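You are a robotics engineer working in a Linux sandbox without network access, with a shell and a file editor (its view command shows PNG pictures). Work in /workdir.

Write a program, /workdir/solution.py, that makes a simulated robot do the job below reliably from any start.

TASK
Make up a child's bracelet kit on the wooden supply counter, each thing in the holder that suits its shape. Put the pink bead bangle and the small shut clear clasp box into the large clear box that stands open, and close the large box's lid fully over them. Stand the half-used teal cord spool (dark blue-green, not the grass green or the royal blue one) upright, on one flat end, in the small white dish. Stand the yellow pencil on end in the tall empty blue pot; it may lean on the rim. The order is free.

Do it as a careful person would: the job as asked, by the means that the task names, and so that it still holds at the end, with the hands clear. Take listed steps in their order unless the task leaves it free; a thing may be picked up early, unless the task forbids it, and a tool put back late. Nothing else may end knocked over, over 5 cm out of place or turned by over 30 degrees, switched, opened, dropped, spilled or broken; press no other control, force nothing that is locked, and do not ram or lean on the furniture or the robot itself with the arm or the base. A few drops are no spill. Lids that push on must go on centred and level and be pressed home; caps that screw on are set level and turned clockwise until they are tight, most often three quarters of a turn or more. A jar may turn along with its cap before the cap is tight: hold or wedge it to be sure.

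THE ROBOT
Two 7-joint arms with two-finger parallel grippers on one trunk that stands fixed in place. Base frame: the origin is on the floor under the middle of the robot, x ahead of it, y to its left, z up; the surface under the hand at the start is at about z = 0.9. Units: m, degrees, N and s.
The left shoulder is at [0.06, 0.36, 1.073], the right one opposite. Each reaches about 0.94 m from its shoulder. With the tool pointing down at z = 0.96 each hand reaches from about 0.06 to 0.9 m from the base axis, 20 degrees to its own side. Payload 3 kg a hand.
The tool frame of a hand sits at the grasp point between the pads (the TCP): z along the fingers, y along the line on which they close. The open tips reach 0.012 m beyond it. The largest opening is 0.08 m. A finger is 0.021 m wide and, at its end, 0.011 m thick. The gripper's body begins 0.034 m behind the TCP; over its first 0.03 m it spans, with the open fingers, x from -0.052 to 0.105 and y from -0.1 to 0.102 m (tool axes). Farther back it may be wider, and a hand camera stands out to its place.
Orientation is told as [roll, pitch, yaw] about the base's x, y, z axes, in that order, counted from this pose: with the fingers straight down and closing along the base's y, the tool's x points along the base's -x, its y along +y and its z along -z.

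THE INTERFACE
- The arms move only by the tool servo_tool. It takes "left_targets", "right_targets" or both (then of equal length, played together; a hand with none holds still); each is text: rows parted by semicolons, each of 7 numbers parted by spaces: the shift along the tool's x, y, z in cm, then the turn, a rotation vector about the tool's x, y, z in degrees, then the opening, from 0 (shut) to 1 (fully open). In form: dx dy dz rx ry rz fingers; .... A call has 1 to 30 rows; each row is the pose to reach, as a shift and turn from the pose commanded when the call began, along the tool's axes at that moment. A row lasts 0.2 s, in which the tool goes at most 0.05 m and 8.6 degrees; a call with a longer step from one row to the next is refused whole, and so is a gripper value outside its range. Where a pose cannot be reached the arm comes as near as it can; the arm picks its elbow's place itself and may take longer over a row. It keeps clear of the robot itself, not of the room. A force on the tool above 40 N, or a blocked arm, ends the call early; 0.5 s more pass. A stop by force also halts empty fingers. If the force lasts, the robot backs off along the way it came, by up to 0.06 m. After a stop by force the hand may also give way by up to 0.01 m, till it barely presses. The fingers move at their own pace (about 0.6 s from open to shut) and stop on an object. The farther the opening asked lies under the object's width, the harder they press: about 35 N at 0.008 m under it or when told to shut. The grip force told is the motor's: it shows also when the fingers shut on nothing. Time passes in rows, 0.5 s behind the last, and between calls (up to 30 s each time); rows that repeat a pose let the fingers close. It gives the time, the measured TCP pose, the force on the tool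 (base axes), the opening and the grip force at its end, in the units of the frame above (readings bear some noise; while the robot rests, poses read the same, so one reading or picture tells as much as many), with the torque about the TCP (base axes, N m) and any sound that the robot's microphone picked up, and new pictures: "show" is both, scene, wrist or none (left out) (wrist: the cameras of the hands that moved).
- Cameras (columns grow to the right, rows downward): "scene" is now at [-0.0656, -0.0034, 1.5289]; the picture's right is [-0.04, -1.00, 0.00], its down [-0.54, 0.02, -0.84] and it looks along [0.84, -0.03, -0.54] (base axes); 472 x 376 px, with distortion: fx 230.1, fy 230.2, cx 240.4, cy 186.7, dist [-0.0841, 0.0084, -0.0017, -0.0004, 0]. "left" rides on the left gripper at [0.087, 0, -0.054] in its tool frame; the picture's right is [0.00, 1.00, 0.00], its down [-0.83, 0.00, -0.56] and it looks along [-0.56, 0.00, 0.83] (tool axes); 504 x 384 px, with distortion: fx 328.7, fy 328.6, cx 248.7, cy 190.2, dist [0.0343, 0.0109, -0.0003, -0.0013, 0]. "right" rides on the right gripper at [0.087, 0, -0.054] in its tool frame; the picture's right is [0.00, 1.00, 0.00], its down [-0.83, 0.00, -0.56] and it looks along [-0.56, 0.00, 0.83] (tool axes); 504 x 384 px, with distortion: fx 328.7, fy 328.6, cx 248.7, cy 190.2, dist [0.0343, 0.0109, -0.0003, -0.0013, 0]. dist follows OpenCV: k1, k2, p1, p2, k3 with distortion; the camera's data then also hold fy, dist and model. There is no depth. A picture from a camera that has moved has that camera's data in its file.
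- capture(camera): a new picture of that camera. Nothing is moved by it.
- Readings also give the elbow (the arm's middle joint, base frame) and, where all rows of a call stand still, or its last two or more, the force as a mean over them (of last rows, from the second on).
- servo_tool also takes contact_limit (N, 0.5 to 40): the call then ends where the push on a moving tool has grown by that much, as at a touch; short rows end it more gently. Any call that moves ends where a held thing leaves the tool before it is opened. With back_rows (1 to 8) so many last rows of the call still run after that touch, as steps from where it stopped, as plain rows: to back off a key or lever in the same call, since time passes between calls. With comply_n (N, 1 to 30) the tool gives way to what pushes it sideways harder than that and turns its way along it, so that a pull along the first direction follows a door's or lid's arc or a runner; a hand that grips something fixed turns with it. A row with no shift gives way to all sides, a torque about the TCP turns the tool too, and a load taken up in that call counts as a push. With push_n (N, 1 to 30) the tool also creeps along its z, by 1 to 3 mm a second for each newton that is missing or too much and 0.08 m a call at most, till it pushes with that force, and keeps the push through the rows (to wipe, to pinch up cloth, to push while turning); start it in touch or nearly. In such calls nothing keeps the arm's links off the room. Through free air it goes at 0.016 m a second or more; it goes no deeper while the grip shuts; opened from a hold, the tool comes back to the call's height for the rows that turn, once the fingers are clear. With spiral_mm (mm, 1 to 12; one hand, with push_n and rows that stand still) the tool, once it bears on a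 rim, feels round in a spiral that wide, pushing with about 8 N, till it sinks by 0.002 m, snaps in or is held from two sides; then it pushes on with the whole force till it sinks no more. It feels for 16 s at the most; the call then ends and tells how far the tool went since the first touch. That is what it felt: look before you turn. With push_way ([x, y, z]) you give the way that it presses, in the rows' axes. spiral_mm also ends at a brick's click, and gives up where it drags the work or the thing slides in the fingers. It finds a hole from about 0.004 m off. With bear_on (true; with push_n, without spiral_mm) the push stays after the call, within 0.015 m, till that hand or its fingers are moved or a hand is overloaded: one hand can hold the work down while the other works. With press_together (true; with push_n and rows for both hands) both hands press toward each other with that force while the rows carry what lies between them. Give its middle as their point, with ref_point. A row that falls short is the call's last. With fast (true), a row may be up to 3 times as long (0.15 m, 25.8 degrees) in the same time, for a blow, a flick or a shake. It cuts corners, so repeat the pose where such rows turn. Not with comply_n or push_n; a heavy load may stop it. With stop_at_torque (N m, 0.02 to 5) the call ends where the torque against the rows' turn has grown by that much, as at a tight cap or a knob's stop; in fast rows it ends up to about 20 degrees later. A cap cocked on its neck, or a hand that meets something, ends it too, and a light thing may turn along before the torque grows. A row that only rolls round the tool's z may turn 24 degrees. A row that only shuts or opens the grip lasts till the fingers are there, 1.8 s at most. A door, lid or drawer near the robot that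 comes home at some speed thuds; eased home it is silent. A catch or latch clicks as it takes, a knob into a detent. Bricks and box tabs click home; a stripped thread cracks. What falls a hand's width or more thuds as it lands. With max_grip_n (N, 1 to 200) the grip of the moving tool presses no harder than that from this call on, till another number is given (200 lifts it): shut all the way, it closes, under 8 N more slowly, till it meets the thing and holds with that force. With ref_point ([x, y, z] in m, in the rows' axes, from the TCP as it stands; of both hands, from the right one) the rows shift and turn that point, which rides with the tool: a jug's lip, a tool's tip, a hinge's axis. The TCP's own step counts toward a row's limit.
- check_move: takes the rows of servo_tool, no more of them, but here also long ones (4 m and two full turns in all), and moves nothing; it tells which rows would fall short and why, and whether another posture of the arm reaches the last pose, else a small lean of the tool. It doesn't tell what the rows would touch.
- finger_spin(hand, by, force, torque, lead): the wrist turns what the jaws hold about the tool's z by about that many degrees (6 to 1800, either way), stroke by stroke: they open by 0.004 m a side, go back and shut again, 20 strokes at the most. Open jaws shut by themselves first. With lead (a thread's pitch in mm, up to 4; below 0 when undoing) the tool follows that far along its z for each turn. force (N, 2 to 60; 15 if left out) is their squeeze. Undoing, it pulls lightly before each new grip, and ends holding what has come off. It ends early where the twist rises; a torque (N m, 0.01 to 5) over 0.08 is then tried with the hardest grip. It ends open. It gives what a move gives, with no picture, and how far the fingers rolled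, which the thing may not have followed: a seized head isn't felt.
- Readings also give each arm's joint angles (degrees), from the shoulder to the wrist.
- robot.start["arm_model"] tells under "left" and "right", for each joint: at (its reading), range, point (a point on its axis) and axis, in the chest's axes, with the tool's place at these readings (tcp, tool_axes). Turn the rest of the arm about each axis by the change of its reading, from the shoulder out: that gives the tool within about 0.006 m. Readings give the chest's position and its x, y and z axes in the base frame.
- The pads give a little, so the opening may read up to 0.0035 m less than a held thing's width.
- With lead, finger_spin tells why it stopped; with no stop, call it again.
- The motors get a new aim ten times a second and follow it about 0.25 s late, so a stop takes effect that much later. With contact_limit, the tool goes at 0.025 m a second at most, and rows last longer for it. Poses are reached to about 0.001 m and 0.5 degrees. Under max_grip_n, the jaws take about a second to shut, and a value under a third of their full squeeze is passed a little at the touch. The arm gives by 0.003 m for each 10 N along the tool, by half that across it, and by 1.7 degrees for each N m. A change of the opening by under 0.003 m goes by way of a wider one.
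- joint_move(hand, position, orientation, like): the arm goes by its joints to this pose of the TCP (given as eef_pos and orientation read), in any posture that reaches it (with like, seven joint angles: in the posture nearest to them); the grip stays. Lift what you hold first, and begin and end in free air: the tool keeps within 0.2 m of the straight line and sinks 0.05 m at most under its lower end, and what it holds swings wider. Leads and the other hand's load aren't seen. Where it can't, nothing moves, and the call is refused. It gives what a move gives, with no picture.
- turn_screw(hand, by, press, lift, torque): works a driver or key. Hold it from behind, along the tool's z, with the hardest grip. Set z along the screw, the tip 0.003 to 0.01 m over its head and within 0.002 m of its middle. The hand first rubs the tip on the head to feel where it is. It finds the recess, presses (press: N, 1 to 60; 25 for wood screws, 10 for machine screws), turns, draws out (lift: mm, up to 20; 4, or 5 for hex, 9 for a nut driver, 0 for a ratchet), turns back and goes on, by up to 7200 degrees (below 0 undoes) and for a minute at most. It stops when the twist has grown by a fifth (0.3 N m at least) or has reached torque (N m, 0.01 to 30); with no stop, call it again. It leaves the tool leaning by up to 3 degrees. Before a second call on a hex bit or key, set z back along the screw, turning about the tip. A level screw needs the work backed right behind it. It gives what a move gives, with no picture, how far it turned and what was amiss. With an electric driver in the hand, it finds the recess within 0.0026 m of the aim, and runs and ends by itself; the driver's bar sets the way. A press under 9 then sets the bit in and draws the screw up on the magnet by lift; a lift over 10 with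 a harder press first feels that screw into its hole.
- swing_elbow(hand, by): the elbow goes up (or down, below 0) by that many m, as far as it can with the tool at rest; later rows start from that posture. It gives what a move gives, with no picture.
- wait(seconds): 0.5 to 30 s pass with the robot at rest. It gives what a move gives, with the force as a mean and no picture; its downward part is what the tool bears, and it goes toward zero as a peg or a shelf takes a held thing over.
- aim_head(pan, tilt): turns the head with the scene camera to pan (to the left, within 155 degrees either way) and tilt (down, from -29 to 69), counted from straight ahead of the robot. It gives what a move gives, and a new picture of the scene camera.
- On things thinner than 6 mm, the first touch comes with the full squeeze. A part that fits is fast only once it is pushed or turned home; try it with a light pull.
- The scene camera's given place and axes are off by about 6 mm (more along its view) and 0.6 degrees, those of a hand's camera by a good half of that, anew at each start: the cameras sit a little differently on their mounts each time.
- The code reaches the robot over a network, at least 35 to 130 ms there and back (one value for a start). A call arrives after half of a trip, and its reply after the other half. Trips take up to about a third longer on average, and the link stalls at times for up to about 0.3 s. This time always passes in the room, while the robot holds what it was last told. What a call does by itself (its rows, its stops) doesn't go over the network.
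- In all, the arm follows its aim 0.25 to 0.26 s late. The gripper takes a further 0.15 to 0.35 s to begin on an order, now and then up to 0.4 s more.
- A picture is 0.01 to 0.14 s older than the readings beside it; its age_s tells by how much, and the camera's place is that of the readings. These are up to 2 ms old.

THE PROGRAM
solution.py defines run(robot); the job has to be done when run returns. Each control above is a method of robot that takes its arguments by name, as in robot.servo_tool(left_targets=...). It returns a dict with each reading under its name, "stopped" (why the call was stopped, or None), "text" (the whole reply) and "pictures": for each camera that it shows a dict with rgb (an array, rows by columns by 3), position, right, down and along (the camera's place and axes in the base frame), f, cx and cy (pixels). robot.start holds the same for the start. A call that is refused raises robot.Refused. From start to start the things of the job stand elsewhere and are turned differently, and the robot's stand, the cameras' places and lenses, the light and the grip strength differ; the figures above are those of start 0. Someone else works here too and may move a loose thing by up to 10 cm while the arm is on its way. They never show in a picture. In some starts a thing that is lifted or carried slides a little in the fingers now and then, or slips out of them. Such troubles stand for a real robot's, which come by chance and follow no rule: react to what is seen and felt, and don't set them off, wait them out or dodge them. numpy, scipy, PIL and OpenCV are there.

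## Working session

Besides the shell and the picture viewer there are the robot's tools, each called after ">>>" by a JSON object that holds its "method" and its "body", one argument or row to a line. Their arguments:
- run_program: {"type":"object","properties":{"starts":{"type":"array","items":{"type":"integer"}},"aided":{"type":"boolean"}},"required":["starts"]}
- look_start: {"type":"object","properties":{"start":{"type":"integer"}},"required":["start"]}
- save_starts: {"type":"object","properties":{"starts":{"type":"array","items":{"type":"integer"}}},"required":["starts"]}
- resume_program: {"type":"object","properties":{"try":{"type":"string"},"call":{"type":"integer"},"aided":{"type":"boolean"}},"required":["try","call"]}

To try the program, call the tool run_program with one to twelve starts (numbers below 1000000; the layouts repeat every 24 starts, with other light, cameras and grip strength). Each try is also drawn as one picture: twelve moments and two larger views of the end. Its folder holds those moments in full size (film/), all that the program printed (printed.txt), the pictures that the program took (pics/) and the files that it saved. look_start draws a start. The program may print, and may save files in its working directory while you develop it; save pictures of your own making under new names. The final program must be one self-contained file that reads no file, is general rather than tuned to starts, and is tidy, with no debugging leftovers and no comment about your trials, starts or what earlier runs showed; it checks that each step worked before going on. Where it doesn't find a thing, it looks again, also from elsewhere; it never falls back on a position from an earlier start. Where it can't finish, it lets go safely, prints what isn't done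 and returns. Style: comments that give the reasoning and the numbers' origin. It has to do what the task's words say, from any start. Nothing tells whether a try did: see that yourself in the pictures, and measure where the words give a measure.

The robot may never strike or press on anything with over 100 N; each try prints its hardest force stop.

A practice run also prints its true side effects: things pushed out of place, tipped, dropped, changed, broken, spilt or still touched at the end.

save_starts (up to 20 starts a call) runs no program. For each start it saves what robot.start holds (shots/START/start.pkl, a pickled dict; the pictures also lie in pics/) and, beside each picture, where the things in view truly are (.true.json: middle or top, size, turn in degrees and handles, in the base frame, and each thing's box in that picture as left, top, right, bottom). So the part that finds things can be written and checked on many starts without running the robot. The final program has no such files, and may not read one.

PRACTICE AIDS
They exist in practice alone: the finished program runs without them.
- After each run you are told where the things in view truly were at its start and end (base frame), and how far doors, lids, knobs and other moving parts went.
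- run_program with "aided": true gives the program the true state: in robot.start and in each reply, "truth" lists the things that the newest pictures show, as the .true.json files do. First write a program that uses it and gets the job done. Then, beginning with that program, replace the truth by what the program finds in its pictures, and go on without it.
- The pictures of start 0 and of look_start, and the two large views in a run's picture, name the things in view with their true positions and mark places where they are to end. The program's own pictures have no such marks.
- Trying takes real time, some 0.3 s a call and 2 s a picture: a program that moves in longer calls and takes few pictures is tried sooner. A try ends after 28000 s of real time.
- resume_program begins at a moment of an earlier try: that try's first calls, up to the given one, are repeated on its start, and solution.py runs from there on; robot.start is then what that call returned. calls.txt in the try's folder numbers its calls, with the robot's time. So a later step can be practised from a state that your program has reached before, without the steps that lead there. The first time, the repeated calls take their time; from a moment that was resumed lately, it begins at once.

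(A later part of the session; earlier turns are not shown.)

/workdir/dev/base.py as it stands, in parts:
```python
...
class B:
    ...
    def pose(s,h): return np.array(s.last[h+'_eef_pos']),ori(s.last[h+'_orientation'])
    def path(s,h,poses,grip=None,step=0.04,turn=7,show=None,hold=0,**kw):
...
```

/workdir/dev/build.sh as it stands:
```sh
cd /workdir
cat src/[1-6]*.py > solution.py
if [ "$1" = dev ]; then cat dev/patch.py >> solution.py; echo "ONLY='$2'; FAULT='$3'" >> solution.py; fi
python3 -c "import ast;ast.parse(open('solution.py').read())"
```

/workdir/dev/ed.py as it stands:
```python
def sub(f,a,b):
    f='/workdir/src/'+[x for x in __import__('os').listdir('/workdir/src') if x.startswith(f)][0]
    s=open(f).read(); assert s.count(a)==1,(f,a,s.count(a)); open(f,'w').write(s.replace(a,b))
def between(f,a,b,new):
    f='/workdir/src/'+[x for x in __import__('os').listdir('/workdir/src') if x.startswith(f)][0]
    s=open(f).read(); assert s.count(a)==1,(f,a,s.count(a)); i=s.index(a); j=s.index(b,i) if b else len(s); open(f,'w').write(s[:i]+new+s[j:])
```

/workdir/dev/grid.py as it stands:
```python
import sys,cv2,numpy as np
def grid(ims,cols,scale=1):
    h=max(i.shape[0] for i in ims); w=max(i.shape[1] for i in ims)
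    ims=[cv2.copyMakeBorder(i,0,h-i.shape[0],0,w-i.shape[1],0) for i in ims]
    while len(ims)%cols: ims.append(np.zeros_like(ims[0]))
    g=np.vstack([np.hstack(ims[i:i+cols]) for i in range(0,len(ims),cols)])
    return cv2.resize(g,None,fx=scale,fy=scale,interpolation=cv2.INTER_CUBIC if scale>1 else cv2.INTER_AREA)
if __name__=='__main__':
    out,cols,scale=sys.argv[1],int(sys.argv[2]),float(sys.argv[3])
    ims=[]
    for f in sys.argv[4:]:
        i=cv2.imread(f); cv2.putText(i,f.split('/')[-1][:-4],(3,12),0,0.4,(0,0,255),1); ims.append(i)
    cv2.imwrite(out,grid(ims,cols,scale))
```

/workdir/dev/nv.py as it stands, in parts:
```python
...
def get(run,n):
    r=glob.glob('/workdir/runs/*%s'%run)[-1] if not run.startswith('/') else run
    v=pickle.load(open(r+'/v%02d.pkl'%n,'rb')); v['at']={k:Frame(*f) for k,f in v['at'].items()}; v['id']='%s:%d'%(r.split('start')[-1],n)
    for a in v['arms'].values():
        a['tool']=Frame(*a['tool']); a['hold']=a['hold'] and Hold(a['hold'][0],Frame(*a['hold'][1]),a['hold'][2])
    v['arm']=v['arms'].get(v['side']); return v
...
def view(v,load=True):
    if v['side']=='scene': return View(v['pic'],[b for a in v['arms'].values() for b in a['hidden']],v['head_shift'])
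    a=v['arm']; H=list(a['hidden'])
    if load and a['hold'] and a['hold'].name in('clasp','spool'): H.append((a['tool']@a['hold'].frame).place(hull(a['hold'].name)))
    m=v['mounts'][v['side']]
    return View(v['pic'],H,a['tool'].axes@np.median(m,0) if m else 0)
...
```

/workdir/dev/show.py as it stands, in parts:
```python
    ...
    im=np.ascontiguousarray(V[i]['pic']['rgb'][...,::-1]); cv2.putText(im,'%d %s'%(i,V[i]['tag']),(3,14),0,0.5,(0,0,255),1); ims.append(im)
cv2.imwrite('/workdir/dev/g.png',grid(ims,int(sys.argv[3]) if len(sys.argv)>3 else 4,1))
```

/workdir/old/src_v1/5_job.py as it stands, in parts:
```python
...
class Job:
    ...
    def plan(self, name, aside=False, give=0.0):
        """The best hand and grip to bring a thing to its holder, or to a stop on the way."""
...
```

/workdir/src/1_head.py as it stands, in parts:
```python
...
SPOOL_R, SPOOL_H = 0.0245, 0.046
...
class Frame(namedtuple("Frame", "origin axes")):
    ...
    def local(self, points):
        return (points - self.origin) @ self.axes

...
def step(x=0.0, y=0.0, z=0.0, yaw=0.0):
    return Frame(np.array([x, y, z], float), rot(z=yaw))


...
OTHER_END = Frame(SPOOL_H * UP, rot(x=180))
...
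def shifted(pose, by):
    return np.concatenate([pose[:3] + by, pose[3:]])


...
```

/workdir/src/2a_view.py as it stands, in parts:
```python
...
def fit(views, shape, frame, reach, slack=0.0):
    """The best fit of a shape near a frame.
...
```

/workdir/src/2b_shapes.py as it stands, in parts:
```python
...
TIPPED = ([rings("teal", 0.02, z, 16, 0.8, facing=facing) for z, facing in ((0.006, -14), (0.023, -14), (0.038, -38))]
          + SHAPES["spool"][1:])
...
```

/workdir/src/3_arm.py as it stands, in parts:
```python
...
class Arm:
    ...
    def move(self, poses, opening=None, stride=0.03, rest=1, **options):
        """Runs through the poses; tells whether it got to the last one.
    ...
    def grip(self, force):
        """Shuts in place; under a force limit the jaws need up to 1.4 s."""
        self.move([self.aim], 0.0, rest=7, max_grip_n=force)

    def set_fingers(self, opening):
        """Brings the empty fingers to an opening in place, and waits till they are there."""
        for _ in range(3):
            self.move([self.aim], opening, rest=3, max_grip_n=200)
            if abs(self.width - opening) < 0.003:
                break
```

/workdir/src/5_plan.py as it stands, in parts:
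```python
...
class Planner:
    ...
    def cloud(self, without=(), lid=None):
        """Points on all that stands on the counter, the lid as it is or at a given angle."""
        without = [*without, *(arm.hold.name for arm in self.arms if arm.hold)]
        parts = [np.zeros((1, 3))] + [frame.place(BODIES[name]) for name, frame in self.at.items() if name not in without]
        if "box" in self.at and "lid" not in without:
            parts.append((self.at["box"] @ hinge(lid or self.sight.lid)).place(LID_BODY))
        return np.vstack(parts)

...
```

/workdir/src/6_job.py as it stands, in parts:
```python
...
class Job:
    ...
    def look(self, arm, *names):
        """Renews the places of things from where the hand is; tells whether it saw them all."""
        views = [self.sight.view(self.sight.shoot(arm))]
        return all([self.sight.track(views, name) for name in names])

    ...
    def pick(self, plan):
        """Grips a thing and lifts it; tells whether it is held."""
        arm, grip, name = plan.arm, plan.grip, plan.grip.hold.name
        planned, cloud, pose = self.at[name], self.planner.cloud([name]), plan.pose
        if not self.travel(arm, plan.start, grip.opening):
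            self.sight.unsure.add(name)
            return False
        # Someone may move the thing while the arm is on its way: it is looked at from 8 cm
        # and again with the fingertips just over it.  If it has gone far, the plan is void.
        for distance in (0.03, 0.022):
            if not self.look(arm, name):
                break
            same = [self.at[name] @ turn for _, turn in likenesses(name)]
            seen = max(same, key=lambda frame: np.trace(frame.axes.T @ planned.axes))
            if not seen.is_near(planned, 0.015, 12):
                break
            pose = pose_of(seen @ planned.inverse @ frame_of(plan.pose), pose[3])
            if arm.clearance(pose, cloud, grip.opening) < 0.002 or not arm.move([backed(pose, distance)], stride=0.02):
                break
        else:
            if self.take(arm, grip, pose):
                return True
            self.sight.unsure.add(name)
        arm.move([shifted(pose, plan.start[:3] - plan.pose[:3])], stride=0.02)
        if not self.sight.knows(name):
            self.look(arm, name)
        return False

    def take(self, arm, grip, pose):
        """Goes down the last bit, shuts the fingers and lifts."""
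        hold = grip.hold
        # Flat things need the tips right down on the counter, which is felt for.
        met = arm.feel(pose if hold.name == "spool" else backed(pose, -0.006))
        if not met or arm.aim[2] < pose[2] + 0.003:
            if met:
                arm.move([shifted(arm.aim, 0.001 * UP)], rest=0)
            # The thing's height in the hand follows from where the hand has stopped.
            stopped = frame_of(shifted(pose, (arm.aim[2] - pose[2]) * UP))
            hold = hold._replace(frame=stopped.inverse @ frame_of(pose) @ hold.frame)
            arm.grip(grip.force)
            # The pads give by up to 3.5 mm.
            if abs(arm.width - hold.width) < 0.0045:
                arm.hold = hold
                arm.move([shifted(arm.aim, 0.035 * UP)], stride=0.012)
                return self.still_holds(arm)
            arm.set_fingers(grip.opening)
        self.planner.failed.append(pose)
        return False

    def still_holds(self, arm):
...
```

```bash
cd /workdir && grep -h "choose\|land \[\|track.*dish\|!!\|seek\|END\|SLIP" runs/047_*/log.txt | cut -c1-110; sh dev/build.sh; awk 'length>125' solution.py | wc -l; cp solution.py old/clean_048.py
```

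```text
 20  26   choose -> spool right  [  0.684   0.063   0.944  30.      6.    -10.392] 
 36  86   still_holds -> SLIP at [ 0.692  0.038  1.039 36.849 55.553 23.727] 
 36  86   seek spool
 42  90   choose -> spool right  [ 0.59   0.134  0.944 30.     0.     0.   ] 
 53 114   track -> v14 dish True 1.13(0.84) err -0 0 °0 tilt 0/0 
 55 117   land [ 0.791 -0.07   0.948 24.     0.     0.   ] 
 61 129    track -> v15 dish True 1.09(0.86) err -0 0 °0 tilt 0/0 
 62 134  END cpu 43
 20  26   choose -> spool left  [  0.776   0.085   0.944 -90.    -22.      0.   ] 
 24  62   choose -> spool left  [  0.825   0.043   0.944  90.    -42.      0.   ] cpu 16
 29  88   choose -> spool left  [  0.837   0.033   0.944  90.    -50.      0.   ] 
 38 103   choose -> spool left  [  0.837   0.033   0.944  90.    -50.      0.   ] 
 53 132   still_holds -> SLIP at [  0.838   0.059   1.047  89.835 -50.399  -0.219] 
 53 132   seek spool
 62 144   choose -> spool left  [  0.839   0.032   0.944  90.    -50.      0.   ] 
 72 165   choose -> spool left  [  0.837   0.034   0.944  90.    -50.      0.   ] 
 86 198   track -> v23 dish True 1.11(0.75) err -1 -1 °0 tilt 0/0 
 88 201   land [   0.649    0.108    0.952 -156.      20.337  -45.677] 
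 94 213    track -> v24 dish True 1.13(0.84) err -0 -2 °0 tilt 0/0 
 96 221  END cpu 78
 20  28   choose -> spool right  [  0.696   0.142   0.944  60.     19.053 -11.   ] 
 36  87   still_holds -> SLIP at [  0.672   0.149   1.039  47.506 -18.142 -58.546] 
 36  87   seek spool
 42  94   choose -> spool right  [ 0.702  0.178  0.924 76.713 23.358 -5.516] 
 49 109   choose -> spool right  [ 0.702  0.179  0.924 78.693 23.534 -4.705] 
 55 119   seek spool
 61 126   choose -> spool right  [ 0.701  0.179  0.924 77.791 23.457 -5.075] 
 68 138   choose -> spool right  [ 0.701  0.179  0.924 75.452 23.231 -6.029] 
 75 147   choose -> spool right  [ 0.702  0.178  0.924 76.476 23.335 -5.612] 
 82 157   choose -> spool right  [ 0.702  0.179  0.924 77.773 23.456 -5.083] 
 89 167   choose -> spool right  [ 0.702  0.178  0.924 79.092 23.566 -4.541] 
 96 175   choose -> spool right  [ 0.702  0.178  0.924 80.034 23.638 -4.154] 
103 185   choose -> spool right  [ 0.702  0.179  0.924 80.383 23.663 -4.01 ] 
109 195  bring -> !! spool NOT DONE cpu 64
110 195   choose -> spool right  [ 0.702  0.179  0.924 79.383 23.589 -4.422] 
117 206   choose -> spool right  [ 0.702  0.178  0.924 80.274 23.655 -4.054] 
124 217   choose -> spool right  [ 0.701  0.178  0.924 76.861 23.372 -5.456] 
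131 228   choose -> spool right  [ 0.702  0.178  0.924 81.276 23.722 -3.64 ] 
138 239   choose -> spool right  [ 0.702  0.179  0.924 76.592 23.346 -5.565] 
145 250   choose -> spool right  [ 0.702  0.179  0.924 77.116 23.396 -5.351] 
152 260   choose -> spool right  [ 0.701  0.178  0.924 74.671 23.146 -6.345] 
159 271   choose -> spool right  [ 0.701  0.179  0.924 75.39  23.224 -6.054] 
166 281   choose -> spool right  [ 0.702  0.178  0.924 80.796 23.691 -3.839] 
173 293   choose -> spool right  [ 0.702  0.179  0.924 77.262 23.409 -5.292] 
179 304  bring -> !! spool NOT DONE cpu 69
180 310  END cpu 162
0
```

>>> {"method": "run_program", "body": {
  "starts": [5011]
}}

```text
start 5011: the program ran to its end; ended at 350 s after 136 calls; force stops 0; side effects: none; picture: runs/048_start5011/film.png
truly, at the start (base frame, m): bead bangle middle [0.542, -0.468, 0.904], turned -67.0 degrees; card box middle [0.574, -0.262, 0.918], turned -109.0 degrees; clasp box middle [0.721, -0.368, 0.904], turned -178.0 degrees; card box lid middle [0.639, -0.285, 0.991], turned to 100.1 degrees (shut 0.0, open 170.0); half-used cord spool middle [0.824, 0.072, 0.923], turned -63.0 degrees; sorting dish middle [0.721, -0.088, 0.916], turned 54.0 degrees; pencil middle [0.495, 0.104, 0.904], turned -97.0 degrees; spare tool pot middle [0.605, 0.25, 0.955], turned 88.0 degrees; bead jar lid middle [0.85, 0.16, 0.994], turned -90.0 degrees; bead jar middle [0.85, 0.16, 0.949], turned -90.0 degrees; clasp box lid middle [0.721, -0.367, 0.912], turned to -0.0 degrees (shut 0.0, open 170.0); bead tub middle [0.875, 0.275, 0.92], turned -90.0 degrees
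truly, at the end (base frame, m): bead bangle middle [0.554, -0.288, 0.906], turned -9.0 degrees; card box middle [0.574, -0.262, 0.918], turned -109.0 degrees; clasp box middle [0.578, -0.216, 0.906], turned -19.0 degrees; card box lid middle [0.574, -0.262, 0.939], turned to -0.0 degrees (shut 0.0, open 170.0); half-used cord spool middle [0.722, -0.088, 0.927], turned -87.0 degrees; sorting dish middle [0.721, -0.088, 0.916], turned 54.0 degrees; pencil middle [0.559, 0.249, 0.988], turned 180.0 degrees; spare tool pot middle [0.605, 0.25, 0.955], turned 88.0 degrees
truly, parts that move: card box lid turns from 0 (shut) to 170 (open) degrees: 100.1 at the start, -0 to 100.2 on the way, -0 at the end; clasp box lid turns from 0 (shut) to 170 (open) degrees: -0 at the start, -0 to -0 on the way, -0 at the end; spray bottle trigger turns from 0 (shut) to 20 (open) degrees: -0 at the start, -0 to -0 on the way, -0 at the end; top supply unit drawer slides from 0 (shut) to 475 (open) mm: 0 at the start, 0 to 0 on the way, 0 at the end; supply cupboard door turns from 0 (shut) to 108 (open) degrees: 0 at the start, 0 to 0 on the way, 0 at the end; second supply unit drawer slides from 0 (shut) to 475 (open) mm: 0 at the start, 0 to 0 on the way, 0 at the end
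The kit is made up.
```

```bash
cd /workdir; sed -n '/SLIP/,$p' runs/047_start226/log.txt | head -42 | cut -c1-150; echo; sed -n '/choose/,$p' runs/047_start221/log.txt | head -32 | cut -c1-150; echo; grep "~~" runs/047_start218/log.txt | cut -c1-150
```

```text
 36  87   still_holds -> SLIP at [  0.672   0.149   1.039  47.506 -18.142 -58.546] 
 36  87   seek spool
 41  94     find -> v11 spool True 0.17(0.92) 0.46(0.92) 0.98(0.93) err 1 1 °0 tilt 90/90 
 41  94    track -> v11 spool True  err 1 1 °0 tilt 90/90 
 42  94   choose -> spool right  [ 0.702  0.178  0.924 76.713 23.358 -5.516] 
 44 102   track -> v12 spool True 0.86(0.75) err 1 1 °0 tilt 90/90 
 46 104    find -> v13 spool False 0.33(0.95) 0.31(0.95) 0.64(0.75) LOST 
 46 104   track -> v13 spool False  LOST 
 48 109   track -> v14 spool True 0.84(0.74) err 1 1 °0 tilt 90/90 
 49 109   choose -> spool right  [ 0.702  0.179  0.924 78.693 23.534 -4.705] 
 51 112   track -> v15 spool True 0.83(0.75) err 0 -0 °0 tilt 90/90 
 53 114    find -> v16 spool False 0.34(0.95) 0.55(0.78) LOST 
 53 114   track -> v16 spool False  LOST 
 55 119    find -> v17 spool False 0.79(0.75) 0.68(0.94) 0.35(0.95) 0.67(0.96) LOST 
 55 119   track -> v17 spool False  LOST 
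 55 119   seek spool
 60 126    track -> v18 spool True 0.96(0.92) err 1 2 °0 tilt 90/90 
 61 126   choose -> spool right  [ 0.701  0.179  0.924 77.791 23.457 -5.075] 
 63 130   track -> v19 spool True 0.83(0.75) err 1 1 °0 tilt 90/90 
 65 132    find -> v20 spool False 0.37(0.95) 0.44(0.95) LOST 
 65 132   track -> v20 spool False  LOST 
 67 138   track -> v21 spool True 0.83(0.75) err 2 1 °0 tilt 90/90 
 68 138   choose -> spool right  [ 0.701  0.179  0.924 75.452 23.231 -6.029] 
 70 141   track -> v22 spool True 0.85(0.75) err 1 1 °0 tilt 90/90 
 72 143    find -> v23 spool False 0.41(0.95) 0.49(0.95) LOST 
 72 143   track -> v23 spool False  LOST 
 74 147   track -> v24 spool True 0.84(0.74) err 2 1 °0 tilt 90/90 
 75 147   choose -> spool right  [ 0.702  0.178  0.924 76.476 23.335 -5.612] 
 77 150   track -> v25 spool True 0.84(0.75) err 0 1 °0 tilt 90/90 
 79 152    find -> v26 spool False 0.36(0.95) 0.35(0.95) 0.49(0.94) LOST 
 79 152   track -> v26 spool False  LOST 
 81 157   track -> v27 spool True 0.83(0.74) err 1 1 °0 tilt 90/90 
 82 157   choose -> spool right  [ 0.702  0.179  0.924 77.773 23.456 -5.083] 
 84 161   track -> v28 spool True 0.84(0.75) err 1 1 °0 tilt 90/90 
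 86 162    find -> v29 spool False 0.38(0.95) 0.36(0.95) 0.49(0.94) LOST 
 86 162   track -> v29 spool False  LOST 
 88 167   track -> v30 spool True 0.85(0.74) err 1 1 °0 tilt 90/90 
 89 167   choose -> spool right  [ 0.702  0.178  0.924 79.092 23.566 -4.541] 
 91 170   track -> v31 spool True 0.83(0.74) err 2 1 °0 tilt 90/90 
 93 172    find -> v32 spool False 0.28(0.95) 0.48(0.95) LOST 
 93 172   track -> v32 spool False  LOST 
 95 175   track -> v33 spool True 0.86(0.75) err 1 1 °0 tilt 90/90 

 20  26   choose -> spool left  [  0.776   0.085   0.944 -90.    -22.      0.   ] 
 21  60    ~~ half-used cord spool [0.776, 0.086, 0.923] [0.821, 0.047, 0.923] 172.0 0
 22  60   ~~ half-used cord spool [0.821, 0.047, 0.923] [0.832, 0.038, 0.923] 172.0 0
 22  60    find -> v9 spool True 0.18(0.93) 1.16(0.94) err -7 5 °0 tilt 0/0 
 22  60   track -> v9 spool True  err -7 5 °0 tilt 0/0 
 23  62   ~~ half-used cord spool [0.832, 0.038, 0.923] [0.838, 0.032, 0.923] 172.0 0
 24  62   choose -> spool left  [  0.825   0.043   0.944  90.    -42.      0.   ] cpu 16
 27  86   track -> v10 spool True 1.06(0.55) err -1 1 °0 tilt 0/0 
 29  88   choose -> spool left  [  0.837   0.033   0.944  90.    -50.      0.   ] 
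 31  93   track -> v11 spool True 1.06(0.55) err -1 1 °0 tilt 0/0 
 33  95   track -> v12 spool True 1.05(0.55) err -1 1 °0 tilt 0/0 
 35 101    feel -> True left 4.2 mm 
 35 101   take -> False w 0.0802 
 37 103   track -> v13 spool True 1.06(0.55) err -1 1 °0 tilt 0/0 
 38 103   choose -> spool left  [  0.837   0.033   0.944  90.    -50.      0.   ] 
 40 108   track -> v14 spool True 1.06(0.55) err -1 1 °0 tilt 0/0 
 42 110   track -> v15 spool True 1.05(0.55) err -1 1 °0 tilt 0/0 
 44 115    feel -> True left 3.6 mm 
 47 121   take -> True w 0.0478 
 49 122   check_move: left hand would fall short: row 1, 2, 3 (row 1: the arm is stretched; short by 0.0 m and 21.0 degrees; no clear posture reaches 
 49 122   FAULT spool side
 53 132   still_holds -> SLIP at [  0.838   0.059   1.047  89.835 -50.399  -0.219] 
 53 132   seek spool
 58 139     find -> v16 spool False 0.44(0.94) 0.62(0.94) 0.30(0.94) 0.47(0.95) LOST 
 58 139    track -> v16 spool False  LOST 
 61 144     find -> v17 spool True 0.76(0.94) 1.01(0.94) err 1 -1 °0 tilt 0/0 
 61 144    track -> v17 spool True  err 1 -1 °0 tilt 0/0 
 62 144   choose -> spool left  [  0.839   0.032   0.944  90.    -50.      0.   ] 
 65 157   track -> v18 spool True 1.06(0.55) err -0 1 °0 tilt 0/0 
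 67 159   track -> v19 spool True 1.05(0.55) err -1 1 °0 tilt 0/0 
 69 163    feel -> True left 5.3 mm 
 69 163   take -> False w 0.0798 

 48 104     ~~ card box [0.536, -0.018, 0.918] [0.534, -0.024, 0.918] 30.0 0
```

```bash
cd /workdir && python3 - <<'E'
import sys; sys.path.insert(0,'dev')
from ed import *
sub('6',"""        planned, cloud, pose = self.at[name], self.planner.cloud([name]), plan.pose
""","""        planned, cloud, pose = self.at[name], self.planner.cloud([name]), plan.pose
        run_up = plan.start[:3] - plan.pose[:3]
""")
sub('6',"""        for distance in (0.03, 0.022):
            if not self.look(arm, name):
                break
""","""        for distance in (0.03, 0.022):
            there = self.look(arm, name)
            # What cannot be made out from so close by may still show from where the hand came.
            if not there and distance < 0.03:
                there = arm.move([shifted(pose, run_up)], stride=0.02) and self.look(arm, name)
            if not there:
                break
""")
sub('6',"""        arm.move([shifted(pose, plan.start[:3] - plan.pose[:3])], stride=0.02)
""","""        self.planner.failed.append(pose)
        arm.move([shifted(pose, run_up)], stride=0.02)
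""")
sub('6',"""            arm.set_fingers(grip.opening)
        self.planner.failed.append(pose)
        return False
""","""            arm.set_fingers(grip.opening)
        return False
""")
import cv2,glob,numpy as np
fs=sorted(glob.glob('runs/047_start218/pics/*right.png')); print([f[-13:] for f in fs])
gs=sorted(glob.glob('runs/047_start226/pics/*right.png')); print([f[-13:] for f in gs][:12])
a=[cv2.imread(f) for f in (fs[5],fs[-4],fs[-1])]; b=[cv2.imread(f) for f in gs[7:10]]
cv2.imwrite('dev/g.png',np.vstack([np.hstack(a),np.hstack(b)]))
E
grep -h "spool.*tilt\|~~ half" runs/047_start218/log.txt | cut -c1-140
```

```text
['000_right.png', '004_right.png', '007_right.png', '009_right.png', '011_right.png', '028_right.png', '030_right.png', '050_right.png', '054_right.png', '056_right.png', '066_right.png', '075_right.png']
['000_right.png', '004_right.png', '007_right.png', '009_right.png', '012_right.png', '027_right.png', '030_right.png', '051_right.png', '055_right.png', '057_right.png', '060_right.png', '063_right.png']
 19  26    find -> v8 spool True 1.10(1.01) err -0 0 °0 tilt 0/0 
 23  62   track -> v9 spool True 1.13(0.92) err -0 0 °0 tilt 0/0 
 25  64   track -> v10 spool True 1.09(0.93) err -1 -0 °0 tilt 0/0 
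 41  90     find -> v11 spool True 0.12(0.82) 0.96(0.91) err 1 -0 °0 tilt 0/180 
 41  90    track -> v11 spool True  err 1 -0 °0 tilt 0/180 
 44  98   track -> v12 spool True 1.11(0.82) err 0 1 °0 tilt 0/180 
 46  99   track -> v13 spool True 1.12(0.91) err -1 0 °0 tilt 0/180 
 61 129    track -> v15 spool True 1.09(0.82) err 0 0 °0 tilt 0/180 
```

View /workdir/dev/g.png

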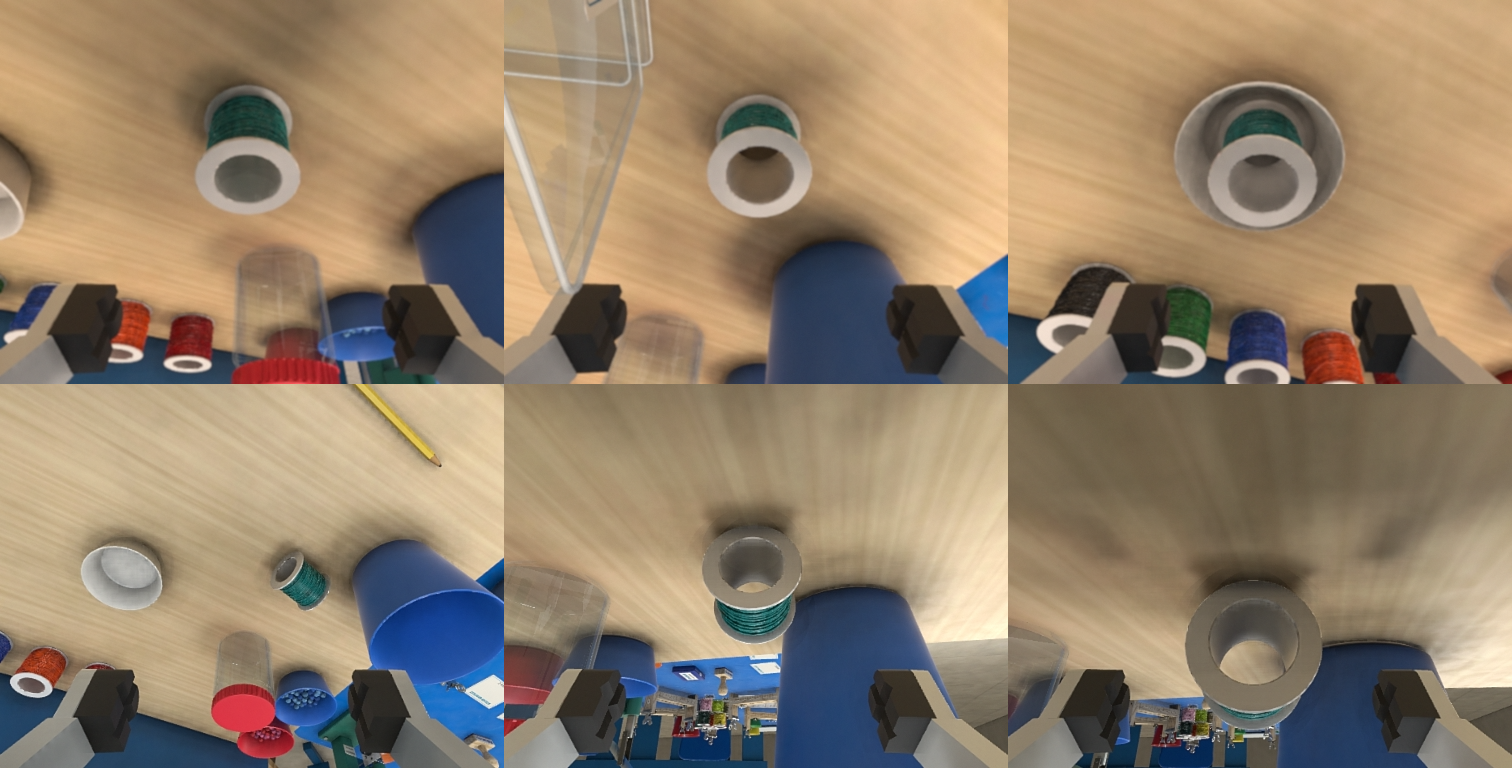

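```bash
cd /workdir && sh dev/build.sh dev spool spool:side
```

```text
(no output)
```

>>> {"method": "run_program", "body": {
  "starts": [226,229,232],
  "aided": true
}}

```text
start 226: the program ran to its end; ended at 154 s after 66 calls; force stops 0; side effects: spool half tipped; picture: runs/049_start226/film.png
truly, at the start (base frame, m): bead bangle middle [0.526, -0.398, 0.904], turned 33.0 degrees; card box middle [0.624, -0.214, 0.918], turned 29.0 degrees; clasp box middle [0.756, -0.405, 0.904], turned -96.0 degrees; card box lid middle [0.59, -0.155, 0.991], turned to 100.1 degrees (shut 0.0, open 170.0); half-used cord spool middle [0.699, 0.143, 0.923], turned -73.0 degrees; sorting dish middle [0.797, 0.029, 0.916], turned 91.0 degrees; pencil middle [0.53, 0.157, 0.904], turned 83.0 degrees; spare tool pot middle [0.651, 0.291, 0.955], turned -173.0 degrees; bead jar lid middle [0.85, 0.21, 0.994], turned -90.0 degrees; spray bottle trigger middle [0.864, -0.304, 1.125], turned to -0.0 degrees (shut 0.0, open 20.0); bead jar middle [0.85, 0.21, 0.949], turned -90.0 degrees; microfibre cloth middle [0.607, -0.582, 0.903]; clasp box lid middle [0.755, -0.405, 0.912], turned to -0.0 degrees (shut 0.0, open 170.0)
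truly, at the end (base frame, m): bead bangle middle [0.526, -0.398, 0.904], turned 33.0 degrees; card box middle [0.624, -0.214, 0.918], turned 29.0 degrees; clasp box middle [0.756, -0.405, 0.904], turned -96.0 degrees; card box lid middle [0.59, -0.155, 0.991], turned to 100.1 degrees (shut 0.0, open 170.0); half-used cord spool middle [0.798, 0.028, 0.927], turned -173.0 degrees; sorting dish middle [0.801, 0.027, 0.916], turned 91.0 degrees; pencil middle [0.53, 0.157, 0.904], turned 83.0 degrees; spare tool pot middle [0.655, 0.3, 0.955], turned -171.0 degrees
truly, parts that move: card box lid turns from 0 (shut) to 170 (open) degrees: 100.1 at the start, 100.1 to 100.1 on the way, 100.1 at the end; spray bottle trigger turns from 0 (shut) to 20 (open) degrees: -0 at the start, -0 to -0 on the way, -0 at the end; clasp box lid turns from 0 (shut) to 170 (open) degrees: -0 at the start, -0 to -0 on the way, -0 at the end; top supply unit drawer slides from 0 (shut) to 475 (open) mm: 0 at the start, 0 to 0 on the way, 0 at the end; second supply unit drawer slides from 0 (shut) to 475 (open) mm: 0 at the start, 0 to 0 on the way, 0 at the end
The spool slipped out of the fingers.
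The kit is made up.

start 229: the program ran to its end; ended at 144 s after 61 calls; force stops 0; side effects: none; picture: runs/049_start229/film.png
truly, at the start (base frame, m): bead bangle middle [0.51, -0.146, 0.904], turned 75.0 degrees; card box middle [0.738, -0.177, 0.918], turned -84.0 degrees; clasp box middle [0.571, -0.33, 0.904], turned -46.0 degrees; card box lid middle [0.806, -0.17, 0.991], turned to 100.1 degrees (shut 0.0, open 170.0); half-used cord spool middle [0.669, 0.102, 0.923], turned 169.0 degrees; sorting dish middle [0.528, 0.136, 0.916], turned -151.0 degrees; pencil middle [0.523, 0.298, 0.904], turned -101.0 degrees; spare tool pot middle [0.698, 0.252, 0.955], turned -68.0 degrees; spray bottle trigger middle [0.864, -0.304, 1.125], turned to -0.0 degrees (shut 0.0, open 20.0); clasp box lid middle [0.57, -0.33, 0.912], turned to -0.0 degrees (shut 0.0, open 170.0); lobster clasp middle [0.596, -0.339, 0.903], turned -59.0 degrees; lobster clasp middle [0.587, -0.347, 0.903], turned 126.0 degrees; lobster clasp middle [0.58, -0.355, 0.903], turned -38.0 degrees
truly, at the end (base frame, m): bead bangle middle [0.51, -0.146, 0.904], turned 75.0 degrees; card box middle [0.738, -0.177, 0.918], turned -84.0 degrees; clasp box middle [0.571, -0.33, 0.904], turned -46.0 degrees; card box lid middle [0.806, -0.17, 0.991], turned to 100.1 degrees (shut 0.0, open 170.0); half-used cord spool middle [0.527, 0.136, 0.927], turned 177.0 degrees; sorting dish middle [0.528, 0.136, 0.916], turned -151.0 degrees; pencil middle [0.523, 0.298, 0.904], turned -101.0 degrees; spare tool pot middle [0.698, 0.252, 0.955], turned -68.0 degrees; clasp box lid middle [0.57, -0.33, 0.912], turned to -0.0 degrees (shut 0.0, open 170.0)
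truly, parts that move: card box lid turns from 0 (shut) to 170 (open) degrees: 100.1 at the start, 100.1 to 100.1 on the way, 100.1 at the end; spray bottle trigger turns from 0 (shut) to 20 (open) degrees: -0 at the start, -0 to -0 on the way, -0 at the end; clasp box lid turns from 0 (shut) to 170 (open) degrees: -0 at the start, -0 to -0 on the way, -0 at the end; top supply unit drawer slides from 0 (shut) to 475 (open) mm: 0 at the start, 0 to 0 on the way, 0 at the end; second supply unit drawer slides from 0 (shut) to 475 (open) mm: 0 at the start, 0 to 0 on the way, 0 at the end
The spool slipped out of the fingers.
The kit is made up.

start 232: the program ran to its end; ended at 141 s after 63 calls; force stops 0; side effects: none; picture: runs/049_start232/film.png
truly, at the start (base frame, m): bead bangle middle [0.577, -0.389, 0.904], turned 52.0 degrees; card box middle [0.587, -0.09, 0.918], turned -7.0 degrees; clasp box middle [0.796, -0.346, 0.904], turned 119.0 degrees; card box lid middle [0.595, -0.022, 0.991], turned to 100.1 degrees (shut 0.0, open 170.0); half-used cord spool middle [0.843, 0.126, 0.923], turned 4.0 degrees; sorting dish middle [0.798, -0.078, 0.916], turned -60.0 degrees; pencil middle [0.55, 0.096, 0.904], turned 111.0 degrees; spare tool pot middle [0.619, 0.292, 0.955], turned -153.0 degrees; spray bottle trigger middle [0.914, -0.304, 1.125], turned to -0.0 degrees (shut 0.0, open 20.0)
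truly, at the end (base frame, m): bead bangle middle [0.577, -0.389, 0.904], turned 52.0 degrees; card box middle [0.587, -0.09, 0.918], turned -7.0 degrees; clasp box middle [0.796, -0.346, 0.904], turned 119.0 degrees; card box lid middle [0.595, -0.022, 0.991], turned to 100.1 degrees (shut 0.0, open 170.0); half-used cord spool middle [0.799, -0.08, 0.927], turned -59.0 degrees; sorting dish middle [0.798, -0.078, 0.916], turned -60.0 degrees; pencil middle [0.55, 0.096, 0.904], turned 111.0 degrees; spare tool pot middle [0.619, 0.292, 0.955], turned -153.0 degrees
truly, parts that move: card box lid turns from 0 (shut) to 170 (open) degrees: 100.1 at the start, 100.1 to 100.1 on the way, 100.1 at the end; spray bottle trigger turns from 0 (shut) to 20 (open) degrees: -0 at the start, -0 to -0 on the way, -0 at the end; clasp box lid turns from 0 (shut) to 170 (open) degrees: -0 at the start, -0 to -0 on the way, -0 at the end; top supply unit drawer slides from 0 (shut) to 475 (open) mm: 0 at the start, 0 to 0 on the way, 0 at the end
The spool slipped out of the fingers.
The kit is made up.
```

```bash
cd /workdir && grep -h "choose\|land \[\|take\|!!\|seek\|END\|SLIP\|track.*False" runs/049_*/log.txt | cut -c1-110 | head -60; sh dev/build.sh; awk 'length>125' solution.py | wc -l; cp solution.py old/clean_050.py
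```

```text
 20  28   choose -> spool right  [  0.696   0.142   0.944  60.     19.053 -11.   ] 
 28  81   take -> True w 0.0479 
 36  95   still_holds -> SLIP at [  0.674   0.15    1.039  47.601 -17.79  -58.393] 
 36  95   seek spool
 42 101   choose -> spool right  [  0.74    0.054   0.944 150.    -16.    -27.713] 
 50 124   take -> True w 0.0477 
 58 133   land [  0.8     0.028   0.95  175.996  -0.747 -26.955] 
 66 154  END cpu 71
 20  30   choose -> spool left  [ 0.669  0.1    0.944 45.     0.     0.   ] 
 28  82   take -> True w 0.0477 
 35  96   still_holds -> SLIP at [  0.652   0.12    1.041  45.353 -39.708 -40.043] 
 35  96   seek spool
 41 101   choose -> spool left  [ 0.666  0.1    0.944 45.     0.     0.   ] 
 49 121   take -> True w 0.0484 
 54 127   land [ 0.528  0.136  0.948 48.     0.     0.   ] 
 61 144  END cpu 70
 20  28   choose -> spool left  [  0.838   0.123   0.944  15.      5.694 -21.25 ] 
 28  81   take -> True w 0.0478 
 33  92   still_holds -> SLIP at [  0.83    0.123   1.052  14.721   5.682 -21.254] 
 33  92   seek spool
 39  94   choose -> spool left  [  0.84    0.125   0.944  15.      5.694 -21.25 ] 
 47 111   take -> True w 0.0478 
 55 121   land [  0.798  -0.078   0.948 -48.    -16.349 -14.721] 
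 63 141  END cpu 67
0
```

```bash
cd /workdir && sh dev/build.sh dev spool; sed -n 38,43p runs/047_start226/calls.txt
```

```text
38 90.5 s servo_tool
39 90.8 s check_move
40 93.8 s servo_tool
41 93.8 s capture
42 99.2 s check_move
43 102.0 s servo_tool
```

>>> {"method": "resume_program", "body": {
  "try": "047_start226",
  "call": 40,
  "aided": true
}}

```text
start 226: the program ran to its end; ended at 395 s after 189 calls; force stops 0; side effects: none; picture: runs/050_start226/film.png
truly, at the start (base frame, m): bead bangle middle [0.526, -0.398, 0.904], turned 33.0 degrees; card box middle [0.624, -0.214, 0.918], turned 29.0 degrees; clasp box middle [0.756, -0.405, 0.904], turned -96.0 degrees; card box lid middle [0.59, -0.155, 0.991], turned to 100.1 degrees (shut 0.0, open 170.0); half-used cord spool middle [0.699, 0.143, 0.923], turned -73.0 degrees; sorting dish middle [0.797, 0.029, 0.916], turned 91.0 degrees; pencil middle [0.53, 0.157, 0.904], turned 83.0 degrees; spare tool pot middle [0.651, 0.291, 0.955], turned -173.0 degrees; bead jar lid middle [0.85, 0.21, 0.994], turned -90.0 degrees; spray bottle trigger middle [0.864, -0.304, 1.125], turned to -0.0 degrees (shut 0.0, open 20.0); bead jar middle [0.85, 0.21, 0.949], turned -90.0 degrees; microfibre cloth middle [0.607, -0.582, 0.903]; clasp box lid middle [0.755, -0.405, 0.912], turned to -0.0 degrees (shut 0.0, open 170.0)
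truly, at the end (base frame, m): bead bangle middle [0.526, -0.398, 0.904], turned 33.0 degrees; card box middle [0.636, -0.239, 0.918], turned 27.0 degrees; clasp box middle [0.756, -0.405, 0.904], turned -96.0 degrees; card box lid middle [0.598, -0.164, 0.984], turned to 117.3 degrees (shut 0.0, open 170.0); half-used cord spool middle [0.797, 0.03, 0.927], turned 128.0 degrees; sorting dish middle [0.797, 0.029, 0.916], turned 91.0 degrees; pencil middle [0.53, 0.157, 0.904], turned 83.0 degrees; spare tool pot middle [0.654, 0.299, 0.955], turned -171.0 degrees
truly, parts that move: card box lid turns from 0 (shut) to 170 (open) degrees: 100.1 at the start, 100.1 to 117.3 on the way, 117.3 at the end; spray bottle trigger turns from 0 (shut) to 20 (open) degrees: -0 at the start, -0 to -0 on the way, -0 at the end; clasp box lid turns from 0 (shut) to 170 (open) degrees: -0 at the start, -0 to -0 on the way, -0 at the end; top supply unit drawer slides from 0 (shut) to 475 (open) mm: 0 at the start, 0 to 0 on the way, 0 at the end; second supply unit drawer slides from 0 (shut) to 475 (open) mm: 0 at the start, 0 to 0 on the way, 0 at the end
The spool slipped out of the fingers.
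The kit is made up.
```

```bash
cd /workdir && d=$(ls -d runs/* | tail -1); echo $d; grep -h "choose\|land \[\|take\|!!\|seek\|END\|SLIP\|track.*spool\|Error" $d/log.txt | cut -c1-110 | head -40; sh dev/build.sh; cmp solution.py old/clean_050.py
```

```text
runs/050_start226
 19 119   choose -> spool left ASIDE [ 0.697  0.112  0.95  32.379  0.    -0.   ] cpu 6
 21 156   track -> v9 spool True 0.90(0.95) err 2 1 °0 tilt 90/90 
 23 158   track -> v10 spool True 0.87(0.94) err 0 -0 °0 tilt 90/90 
 27 169   take -> True w 0.0454 
 32 176   land [ 0.656  0.08   0.956 -4.002 -3.907  2.708] ASIDE
 38 188    track -> v12 spool True  err -1 1 °0 tilt 90/90 
 40 198   choose -> spool right  [ 0.65   0.057  0.924 87.204 23.971 -1.171] 
 42 203   track -> v13 spool True 0.82(0.58) err 3 -2 °0 tilt 90/90 
 44 205   track -> v14 spool False  LOST 
 46 210   track -> v15 spool False  LOST 
 48 216   track -> v16 spool False  LOST 
 48 216   seek spool
 61 226    track -> v17 spool True 0.90(0.91) err 0 1 °0 tilt 90/90 
 65 226   choose -> spool right  [ 0.651  0.057  0.924 85.963 23.94  -1.69 ] 
 67 233   track -> v18 spool True 0.82(0.58) err 2 -1 °0 tilt 90/90 
 69 235   track -> v19 spool False  LOST 
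 71 240   track -> v20 spool False  LOST 
 73 245   track -> v21 spool False  LOST 
 73 245   seek spool
 86 253    track -> v22 spool True 0.89(0.91) err 0 1 °0 tilt 90/90 
 90 253   choose -> spool right  [ 0.651  0.057  0.924 86.062 23.943 -1.648] 
 92 261   track -> v23 spool True 0.82(0.58) err 1 -1 °0 tilt 90/90 
 94 262   track -> v24 spool False  LOST 
 96 268   track -> v25 spool True 0.81(0.58) err -1 -0 °0 tilt 90/90 
 98 274   take -> False w 0.0799 
100 275   track -> v26 spool True 0.83(0.58) err 3 -1 °0 tilt 90/90 
104 275   choose -> spool right  [ 0.651  0.055  0.924 78.49  23.517 -4.789] 
106 279   track -> v27 spool False  LOST 
108 283   track -> v28 spool False  LOST 
108 283   seek spool
121 292    track -> v29 spool True 0.91(0.91) err -0 1 °0 tilt 90/90 
125 292   choose -> spool right  [ 0.651  0.057  0.924 86.273 23.949 -1.56 ] 
127 300   track -> v30 spool False  LOST 
129 304   track -> v31 spool False  LOST 
129 304   seek spool
142 312    track -> v32 spool True 0.89(0.92) err -1 -0 °0 tilt 90/90 
146 312   choose -> spool right  [ 0.651  0.056  0.924 88.547 23.992 -0.609] 
148 321   track -> v33 spool True 0.83(0.58) err 2 -1 °0 tilt 90/90 
150 323   track -> v34 spool False  LOST 
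152 328   track -> v35 spool True 0.81(0.58) err -2 -1 °0 tilt 90/90 
```

```bash
cd /workdir && grep -v "find ->\|check_move" runs/050_start226/log.txt | sed -n '/^ 92/,/^104/p;/^150/,$p' | cut -c1-130; grep "~~" runs/050_start226/log.txt | cut -c1-120; cat dev/nv.py | head -30; grep -n "TIPPED\|CORD\|\"spool\"" -A3 src/2b_shapes.py | head -60; sed -n '/^def rating/,/^def rate/p;/^Part\|^class Part/,/^$/p' src/2a_view.py
```

```text
 92 261   track -> v23 spool True 0.82(0.58) err 1 -1 °0 tilt 90/90 
 94 262   track -> v24 spool False  LOST 
 96 268   track -> v25 spool True 0.81(0.58) err -1 -0 °0 tilt 90/90 
 98 274     ~~ card box [0.624, -0.214, 0.918] [0.636, -0.239, 0.918] 27.0 0
 98 274     STOP 1 N stopped in row 15 (right hand): the arm was blocked (hand on something outside); the commanded pose is now th
 98 274    feel -> True left 9.7 mm 
 98 274   take -> False w 0.0799 
100 275   track -> v26 spool True 0.83(0.58) err 3 -1 °0 tilt 90/90 
104 275   choose -> spool right  [ 0.651  0.055  0.924 78.49  23.517 -4.789] 
150 323   track -> v34 spool False  LOST 
152 328   track -> v35 spool True 0.81(0.58) err -2 -1 °0 tilt 90/90 
154 334    feel -> False left 0.4 mm 
156 339   take -> True w 0.0471 
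161 342   STOP 1 N stopped in row 7 (right hand): the held thing left the tool; the commanded pose is now the measured one
162 344   still_holds -> SLIP at [ 0.581  0.055  0.99  91.591 23.889 -0.938] 
162 344   seek spool
167 347    track -> v36 spool True  err 0 -0 °0 tilt 0/0 
169 355   choose -> spool left  [  0.616   0.048   0.944  30.     11.    -19.053] 
171 359   track -> v37 spool True 1.14(0.93) err -1 -0 °0 tilt 0/0 
173 361   track -> v38 spool True 1.10(0.93) err -1 -1 °0 tilt 0/0 
175 366    feel -> False left 0.5 mm 
177 371   take -> True w 0.0481 
180 374   read_hold -> v39 1.13(0.94) slide [0. 0. 0.] turn [0. 0. 0.] err -2 -0 °0 tilt 0/0 
180 374   track -> v39 dish True 1.09(0.85) err -1 -0 °0 tilt 0/0 
182 377   land [  0.796   0.029   0.948  24.      8.948 -20.098] 
184 384    feel -> True left 4.0 mm 
188 389    track -> v40 dish True 0.98(0.86) err -1 -0 °0 tilt 0/0 
188 389    track -> v40 spool True 1.09(0.92) err -2 -0 °0 tilt 0/0 
188 389   land -> True 
189 395  END cpu 151
 98 274     ~~ card box [0.624, -0.214, 0.918] [0.636, -0.239, 0.918] 27.0 0
import sys,time,os,pickle,glob; sys.path.insert(0,'/workdir/dev')
from grid import grid
exec(''.join(open('/workdir/src/'+f).read() for f in sorted(os.listdir('/workdir/src')) if f[0] in '123456'))
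np.set_printoptions(precision=3,suppress=True,linewidth=200)
TN={'box':'card box','clasp':'clasp box','bangle':'bead bangle','spool':'half-used cord spool','dish':'sorting dish','pencil':'pencil','pot':'spare tool pot'}
def get(run,n):
    r=glob.glob('/workdir/runs/*%s'%run)[-1] if not run.startswith('/') else run
    v=pickle.load(open(r+'/v%02d.pkl'%n,'rb')); v['at']={k:Frame(*f) for k,f in v['at'].items()}; v['id']='%s:%d'%(r.split('start')[-1],n)
    for a in v['arms'].values():
        a['tool']=Frame(*a['tool']); a['hold']=a['hold'] and Hold(a['hold'][0],Frame(*a['hold'][1]),a['hold'][2])
    v['arm']=v['arms'].get(v['side']); return v
def every(pat):
    for r in sorted(glob.glob('/workdir/runs/'+pat)):
        for f in sorted(glob.glob(r+'/v*.pkl')): yield get(r,int(f.split('/v')[-1][:-4]))
def view(v,load=True):
    if v['side']=='scene': return View(v['pic'],[b for a in v['arms'].values() for b in a['hidden']],v['head_shift'])
    a=v['arm']; H=list(a['hidden'])
    if load and a['hold'] and a['hold'].name in('clasp','spool'): H.append((a['tool']@a['hold'].frame).place(hull(a['hold'].name)))
    m=v['mounts'][v['side']]
    return View(v['pic'],H,a['tool'].axes@np.median(m,0) if m else 0)
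def truth(v,n):
    t=v['T'][TN[n]]; return step(*t['centre'][:2],t['foot_top_z'][0],t['yaw'] if n in YAWS else 0)
def sight(v):
    s=Sight(None,[]); s.at=dict(v['at']); s.lid=v['lid']; return s
def draw(V,shape=(),frame=None,im=None,col=None,text=None):
    if im is None:
        im=np.ascontiguousarray(V.camera['rgb'][...,::-1]).copy(); im[~V.open]=im[~V.open]*.7
    for k,p in enumerate(moved(shape,frame)):
        c,r,a=V.pixels(p.points); a=V.sample(p,0,1)[1]>0
        for x,y in zip(c[a],r[a]): cv2.circle(im,(int(x+.5),int(y+.5)),1,col or [(0,0,255),(0,160,0),(255,0,0),(0,0,0),(255,0,255),(0,200,200)][k%6],-1)
58:    "spool": [rings("teal", 0.02, [0.012, 0.02], 16, 0.8, 2, -14), rings("grey", 0.02, SPOOL_H, 16),
59-              rings("edge", 0.0242, SPOOL_H, full=0.7), rings("edge", 0.0154, SPOOL_H, 16, 0.7, 0.5),
60-              rings("edge", 0.0235, 0.002, full=0.6, weight=0.5, facing=-20)],
61-    "dish": [rings("edge", 0.0413, 0.0336, 36, 0.7, 2), rings("grey", [0.012, 0.028, 0.038], 0.0336, 16),
--
88:        "spool": [rings("teal", 0.02, [0.007, 0.02, 0.032], 16, 0.8, 2, -14), *SHAPES["spool"][1:]],
89-        "pencil": [stroke("streak", (-0.01, 0, 0.004), (0.065, 0, 0.004), 16, 0.7)]}
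90-# A tipped spool: its cord, whichever way that points, and all of it, with cord up to both flanges.
91:CORD = [rings("teal", [0.006, 0.012, 0.017], 0.035, 12), rings("not teal", 0.04, 0.035, weight=3)]
92:TIPPED = ([rings("teal", 0.02, z, 16, 0.8, facing=facing) for z, facing in ((0.006, -14), (0.023, -14), (0.038, -38))]
93:          + SHAPES["spool"][1:])
94-# The large lid in its hinge's frame: its sides, the label at its middle and its free edge.
95-LID = (moved([outline("wire", 0.0735, 0.054, [LID_T], 12, 0.5)[1], *outline("edge", 0.0397, 0.018, [LID_T], 8, 0.45, 0.5),
96-              patch("grey", 0.034, 0.013, LID_T, full=0.7)], step(y=-0.056))
Part = namedtuple("Part", "channel points full weight tangents normals", defaults=(1.0, 1.0, None, None))
# match: how well what is seen of a shape agrees, about 1 in a plain view.  shown: how much of
# it is seen, from 0.3 for nothing to 1.
Fit = namedtuple("Fit", "frame match shown")

def rating(shape, tallies):
    """A shape's score and the most that a plain view of the same points would give.

    tallies: for each part, its value and its sightings per point.  The mean over the parts
    is a geometric one, so that no part can make up for a missing one; nor does a part gain
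    much beyond its full value.
    """
    total = 0.0
    for part, (value, seen) in zip(shape, tallies):
        means = (np.array([value / part.full, seen]) + 0.1 * UNSEEN) / (seen + 0.1)
        total += part.weight * np.log(0.035 + 1.7 * np.tanh(means / 1.5))
    return np.exp(total / sum(part.weight for part in shape))


def rate(views, shape, frames, slack=0.0):
```

```bash
cd /workdir && cat > /tmp/v1.py <<'E'
import sys; sys.path.insert(0,'/workdir/dev')
from nv import *
def f(v,last):
    V=view(v); last=last@OTHER_END if last.local(V.eye)[2]<SPOOL_H/2 else last
    r=fit([V],TIPPED,last,[0,.012,.012,12,0,0]); return r
for run,ns in (('050_start226',(13,14,15,16,19,20,21,27,28,30,31,34)),('047_start226',(12,13,16,17,20))):
  for n in ns:
    v=get(run,n); last=v['at']['spool']; r=f(v,last)
    wrong=[f(v,step(.04*np.cos(a),.04*np.sin(a))@last) for a in np.arange(0,6.28,.785)]
    print(run[:3],n,'%.2f(%.2f)'%r[1:],'wrong max %.2f'%max(w.match for w in wrong if w.shown>.4 or w.match==0 or True))
E
OMP_NUM_THREADS=1 python3 /tmp/v1.py
```

```text
050 13 0.84(0.58) wrong max 0.86
050 14 0.69(0.50) wrong max 0.82
050 15 0.75(0.65) wrong max 0.87
050 16 0.75(0.65) wrong max 0.87
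050 19 0.69(0.50) wrong max 0.84
050 20 0.74(0.65) wrong max 0.87
050 21 0.76(0.65) wrong max 0.88
050 27 0.78(0.65) wrong max 0.86
050 28 0.79(0.65) wrong max 0.86
050 30 0.80(0.58) wrong max 0.86
050 31 0.79(0.58) wrong max 0.86
050 34 0.72(0.50) wrong max 0.85
047 12 0.86(0.75) wrong max 0.52
047 13 0.79(0.50) wrong max 0.77
047 16 0.78(0.50) wrong max 0.77
047 17 0.79(0.75) wrong max 0.50
047 20 0.75(0.50) wrong max 0.75
```

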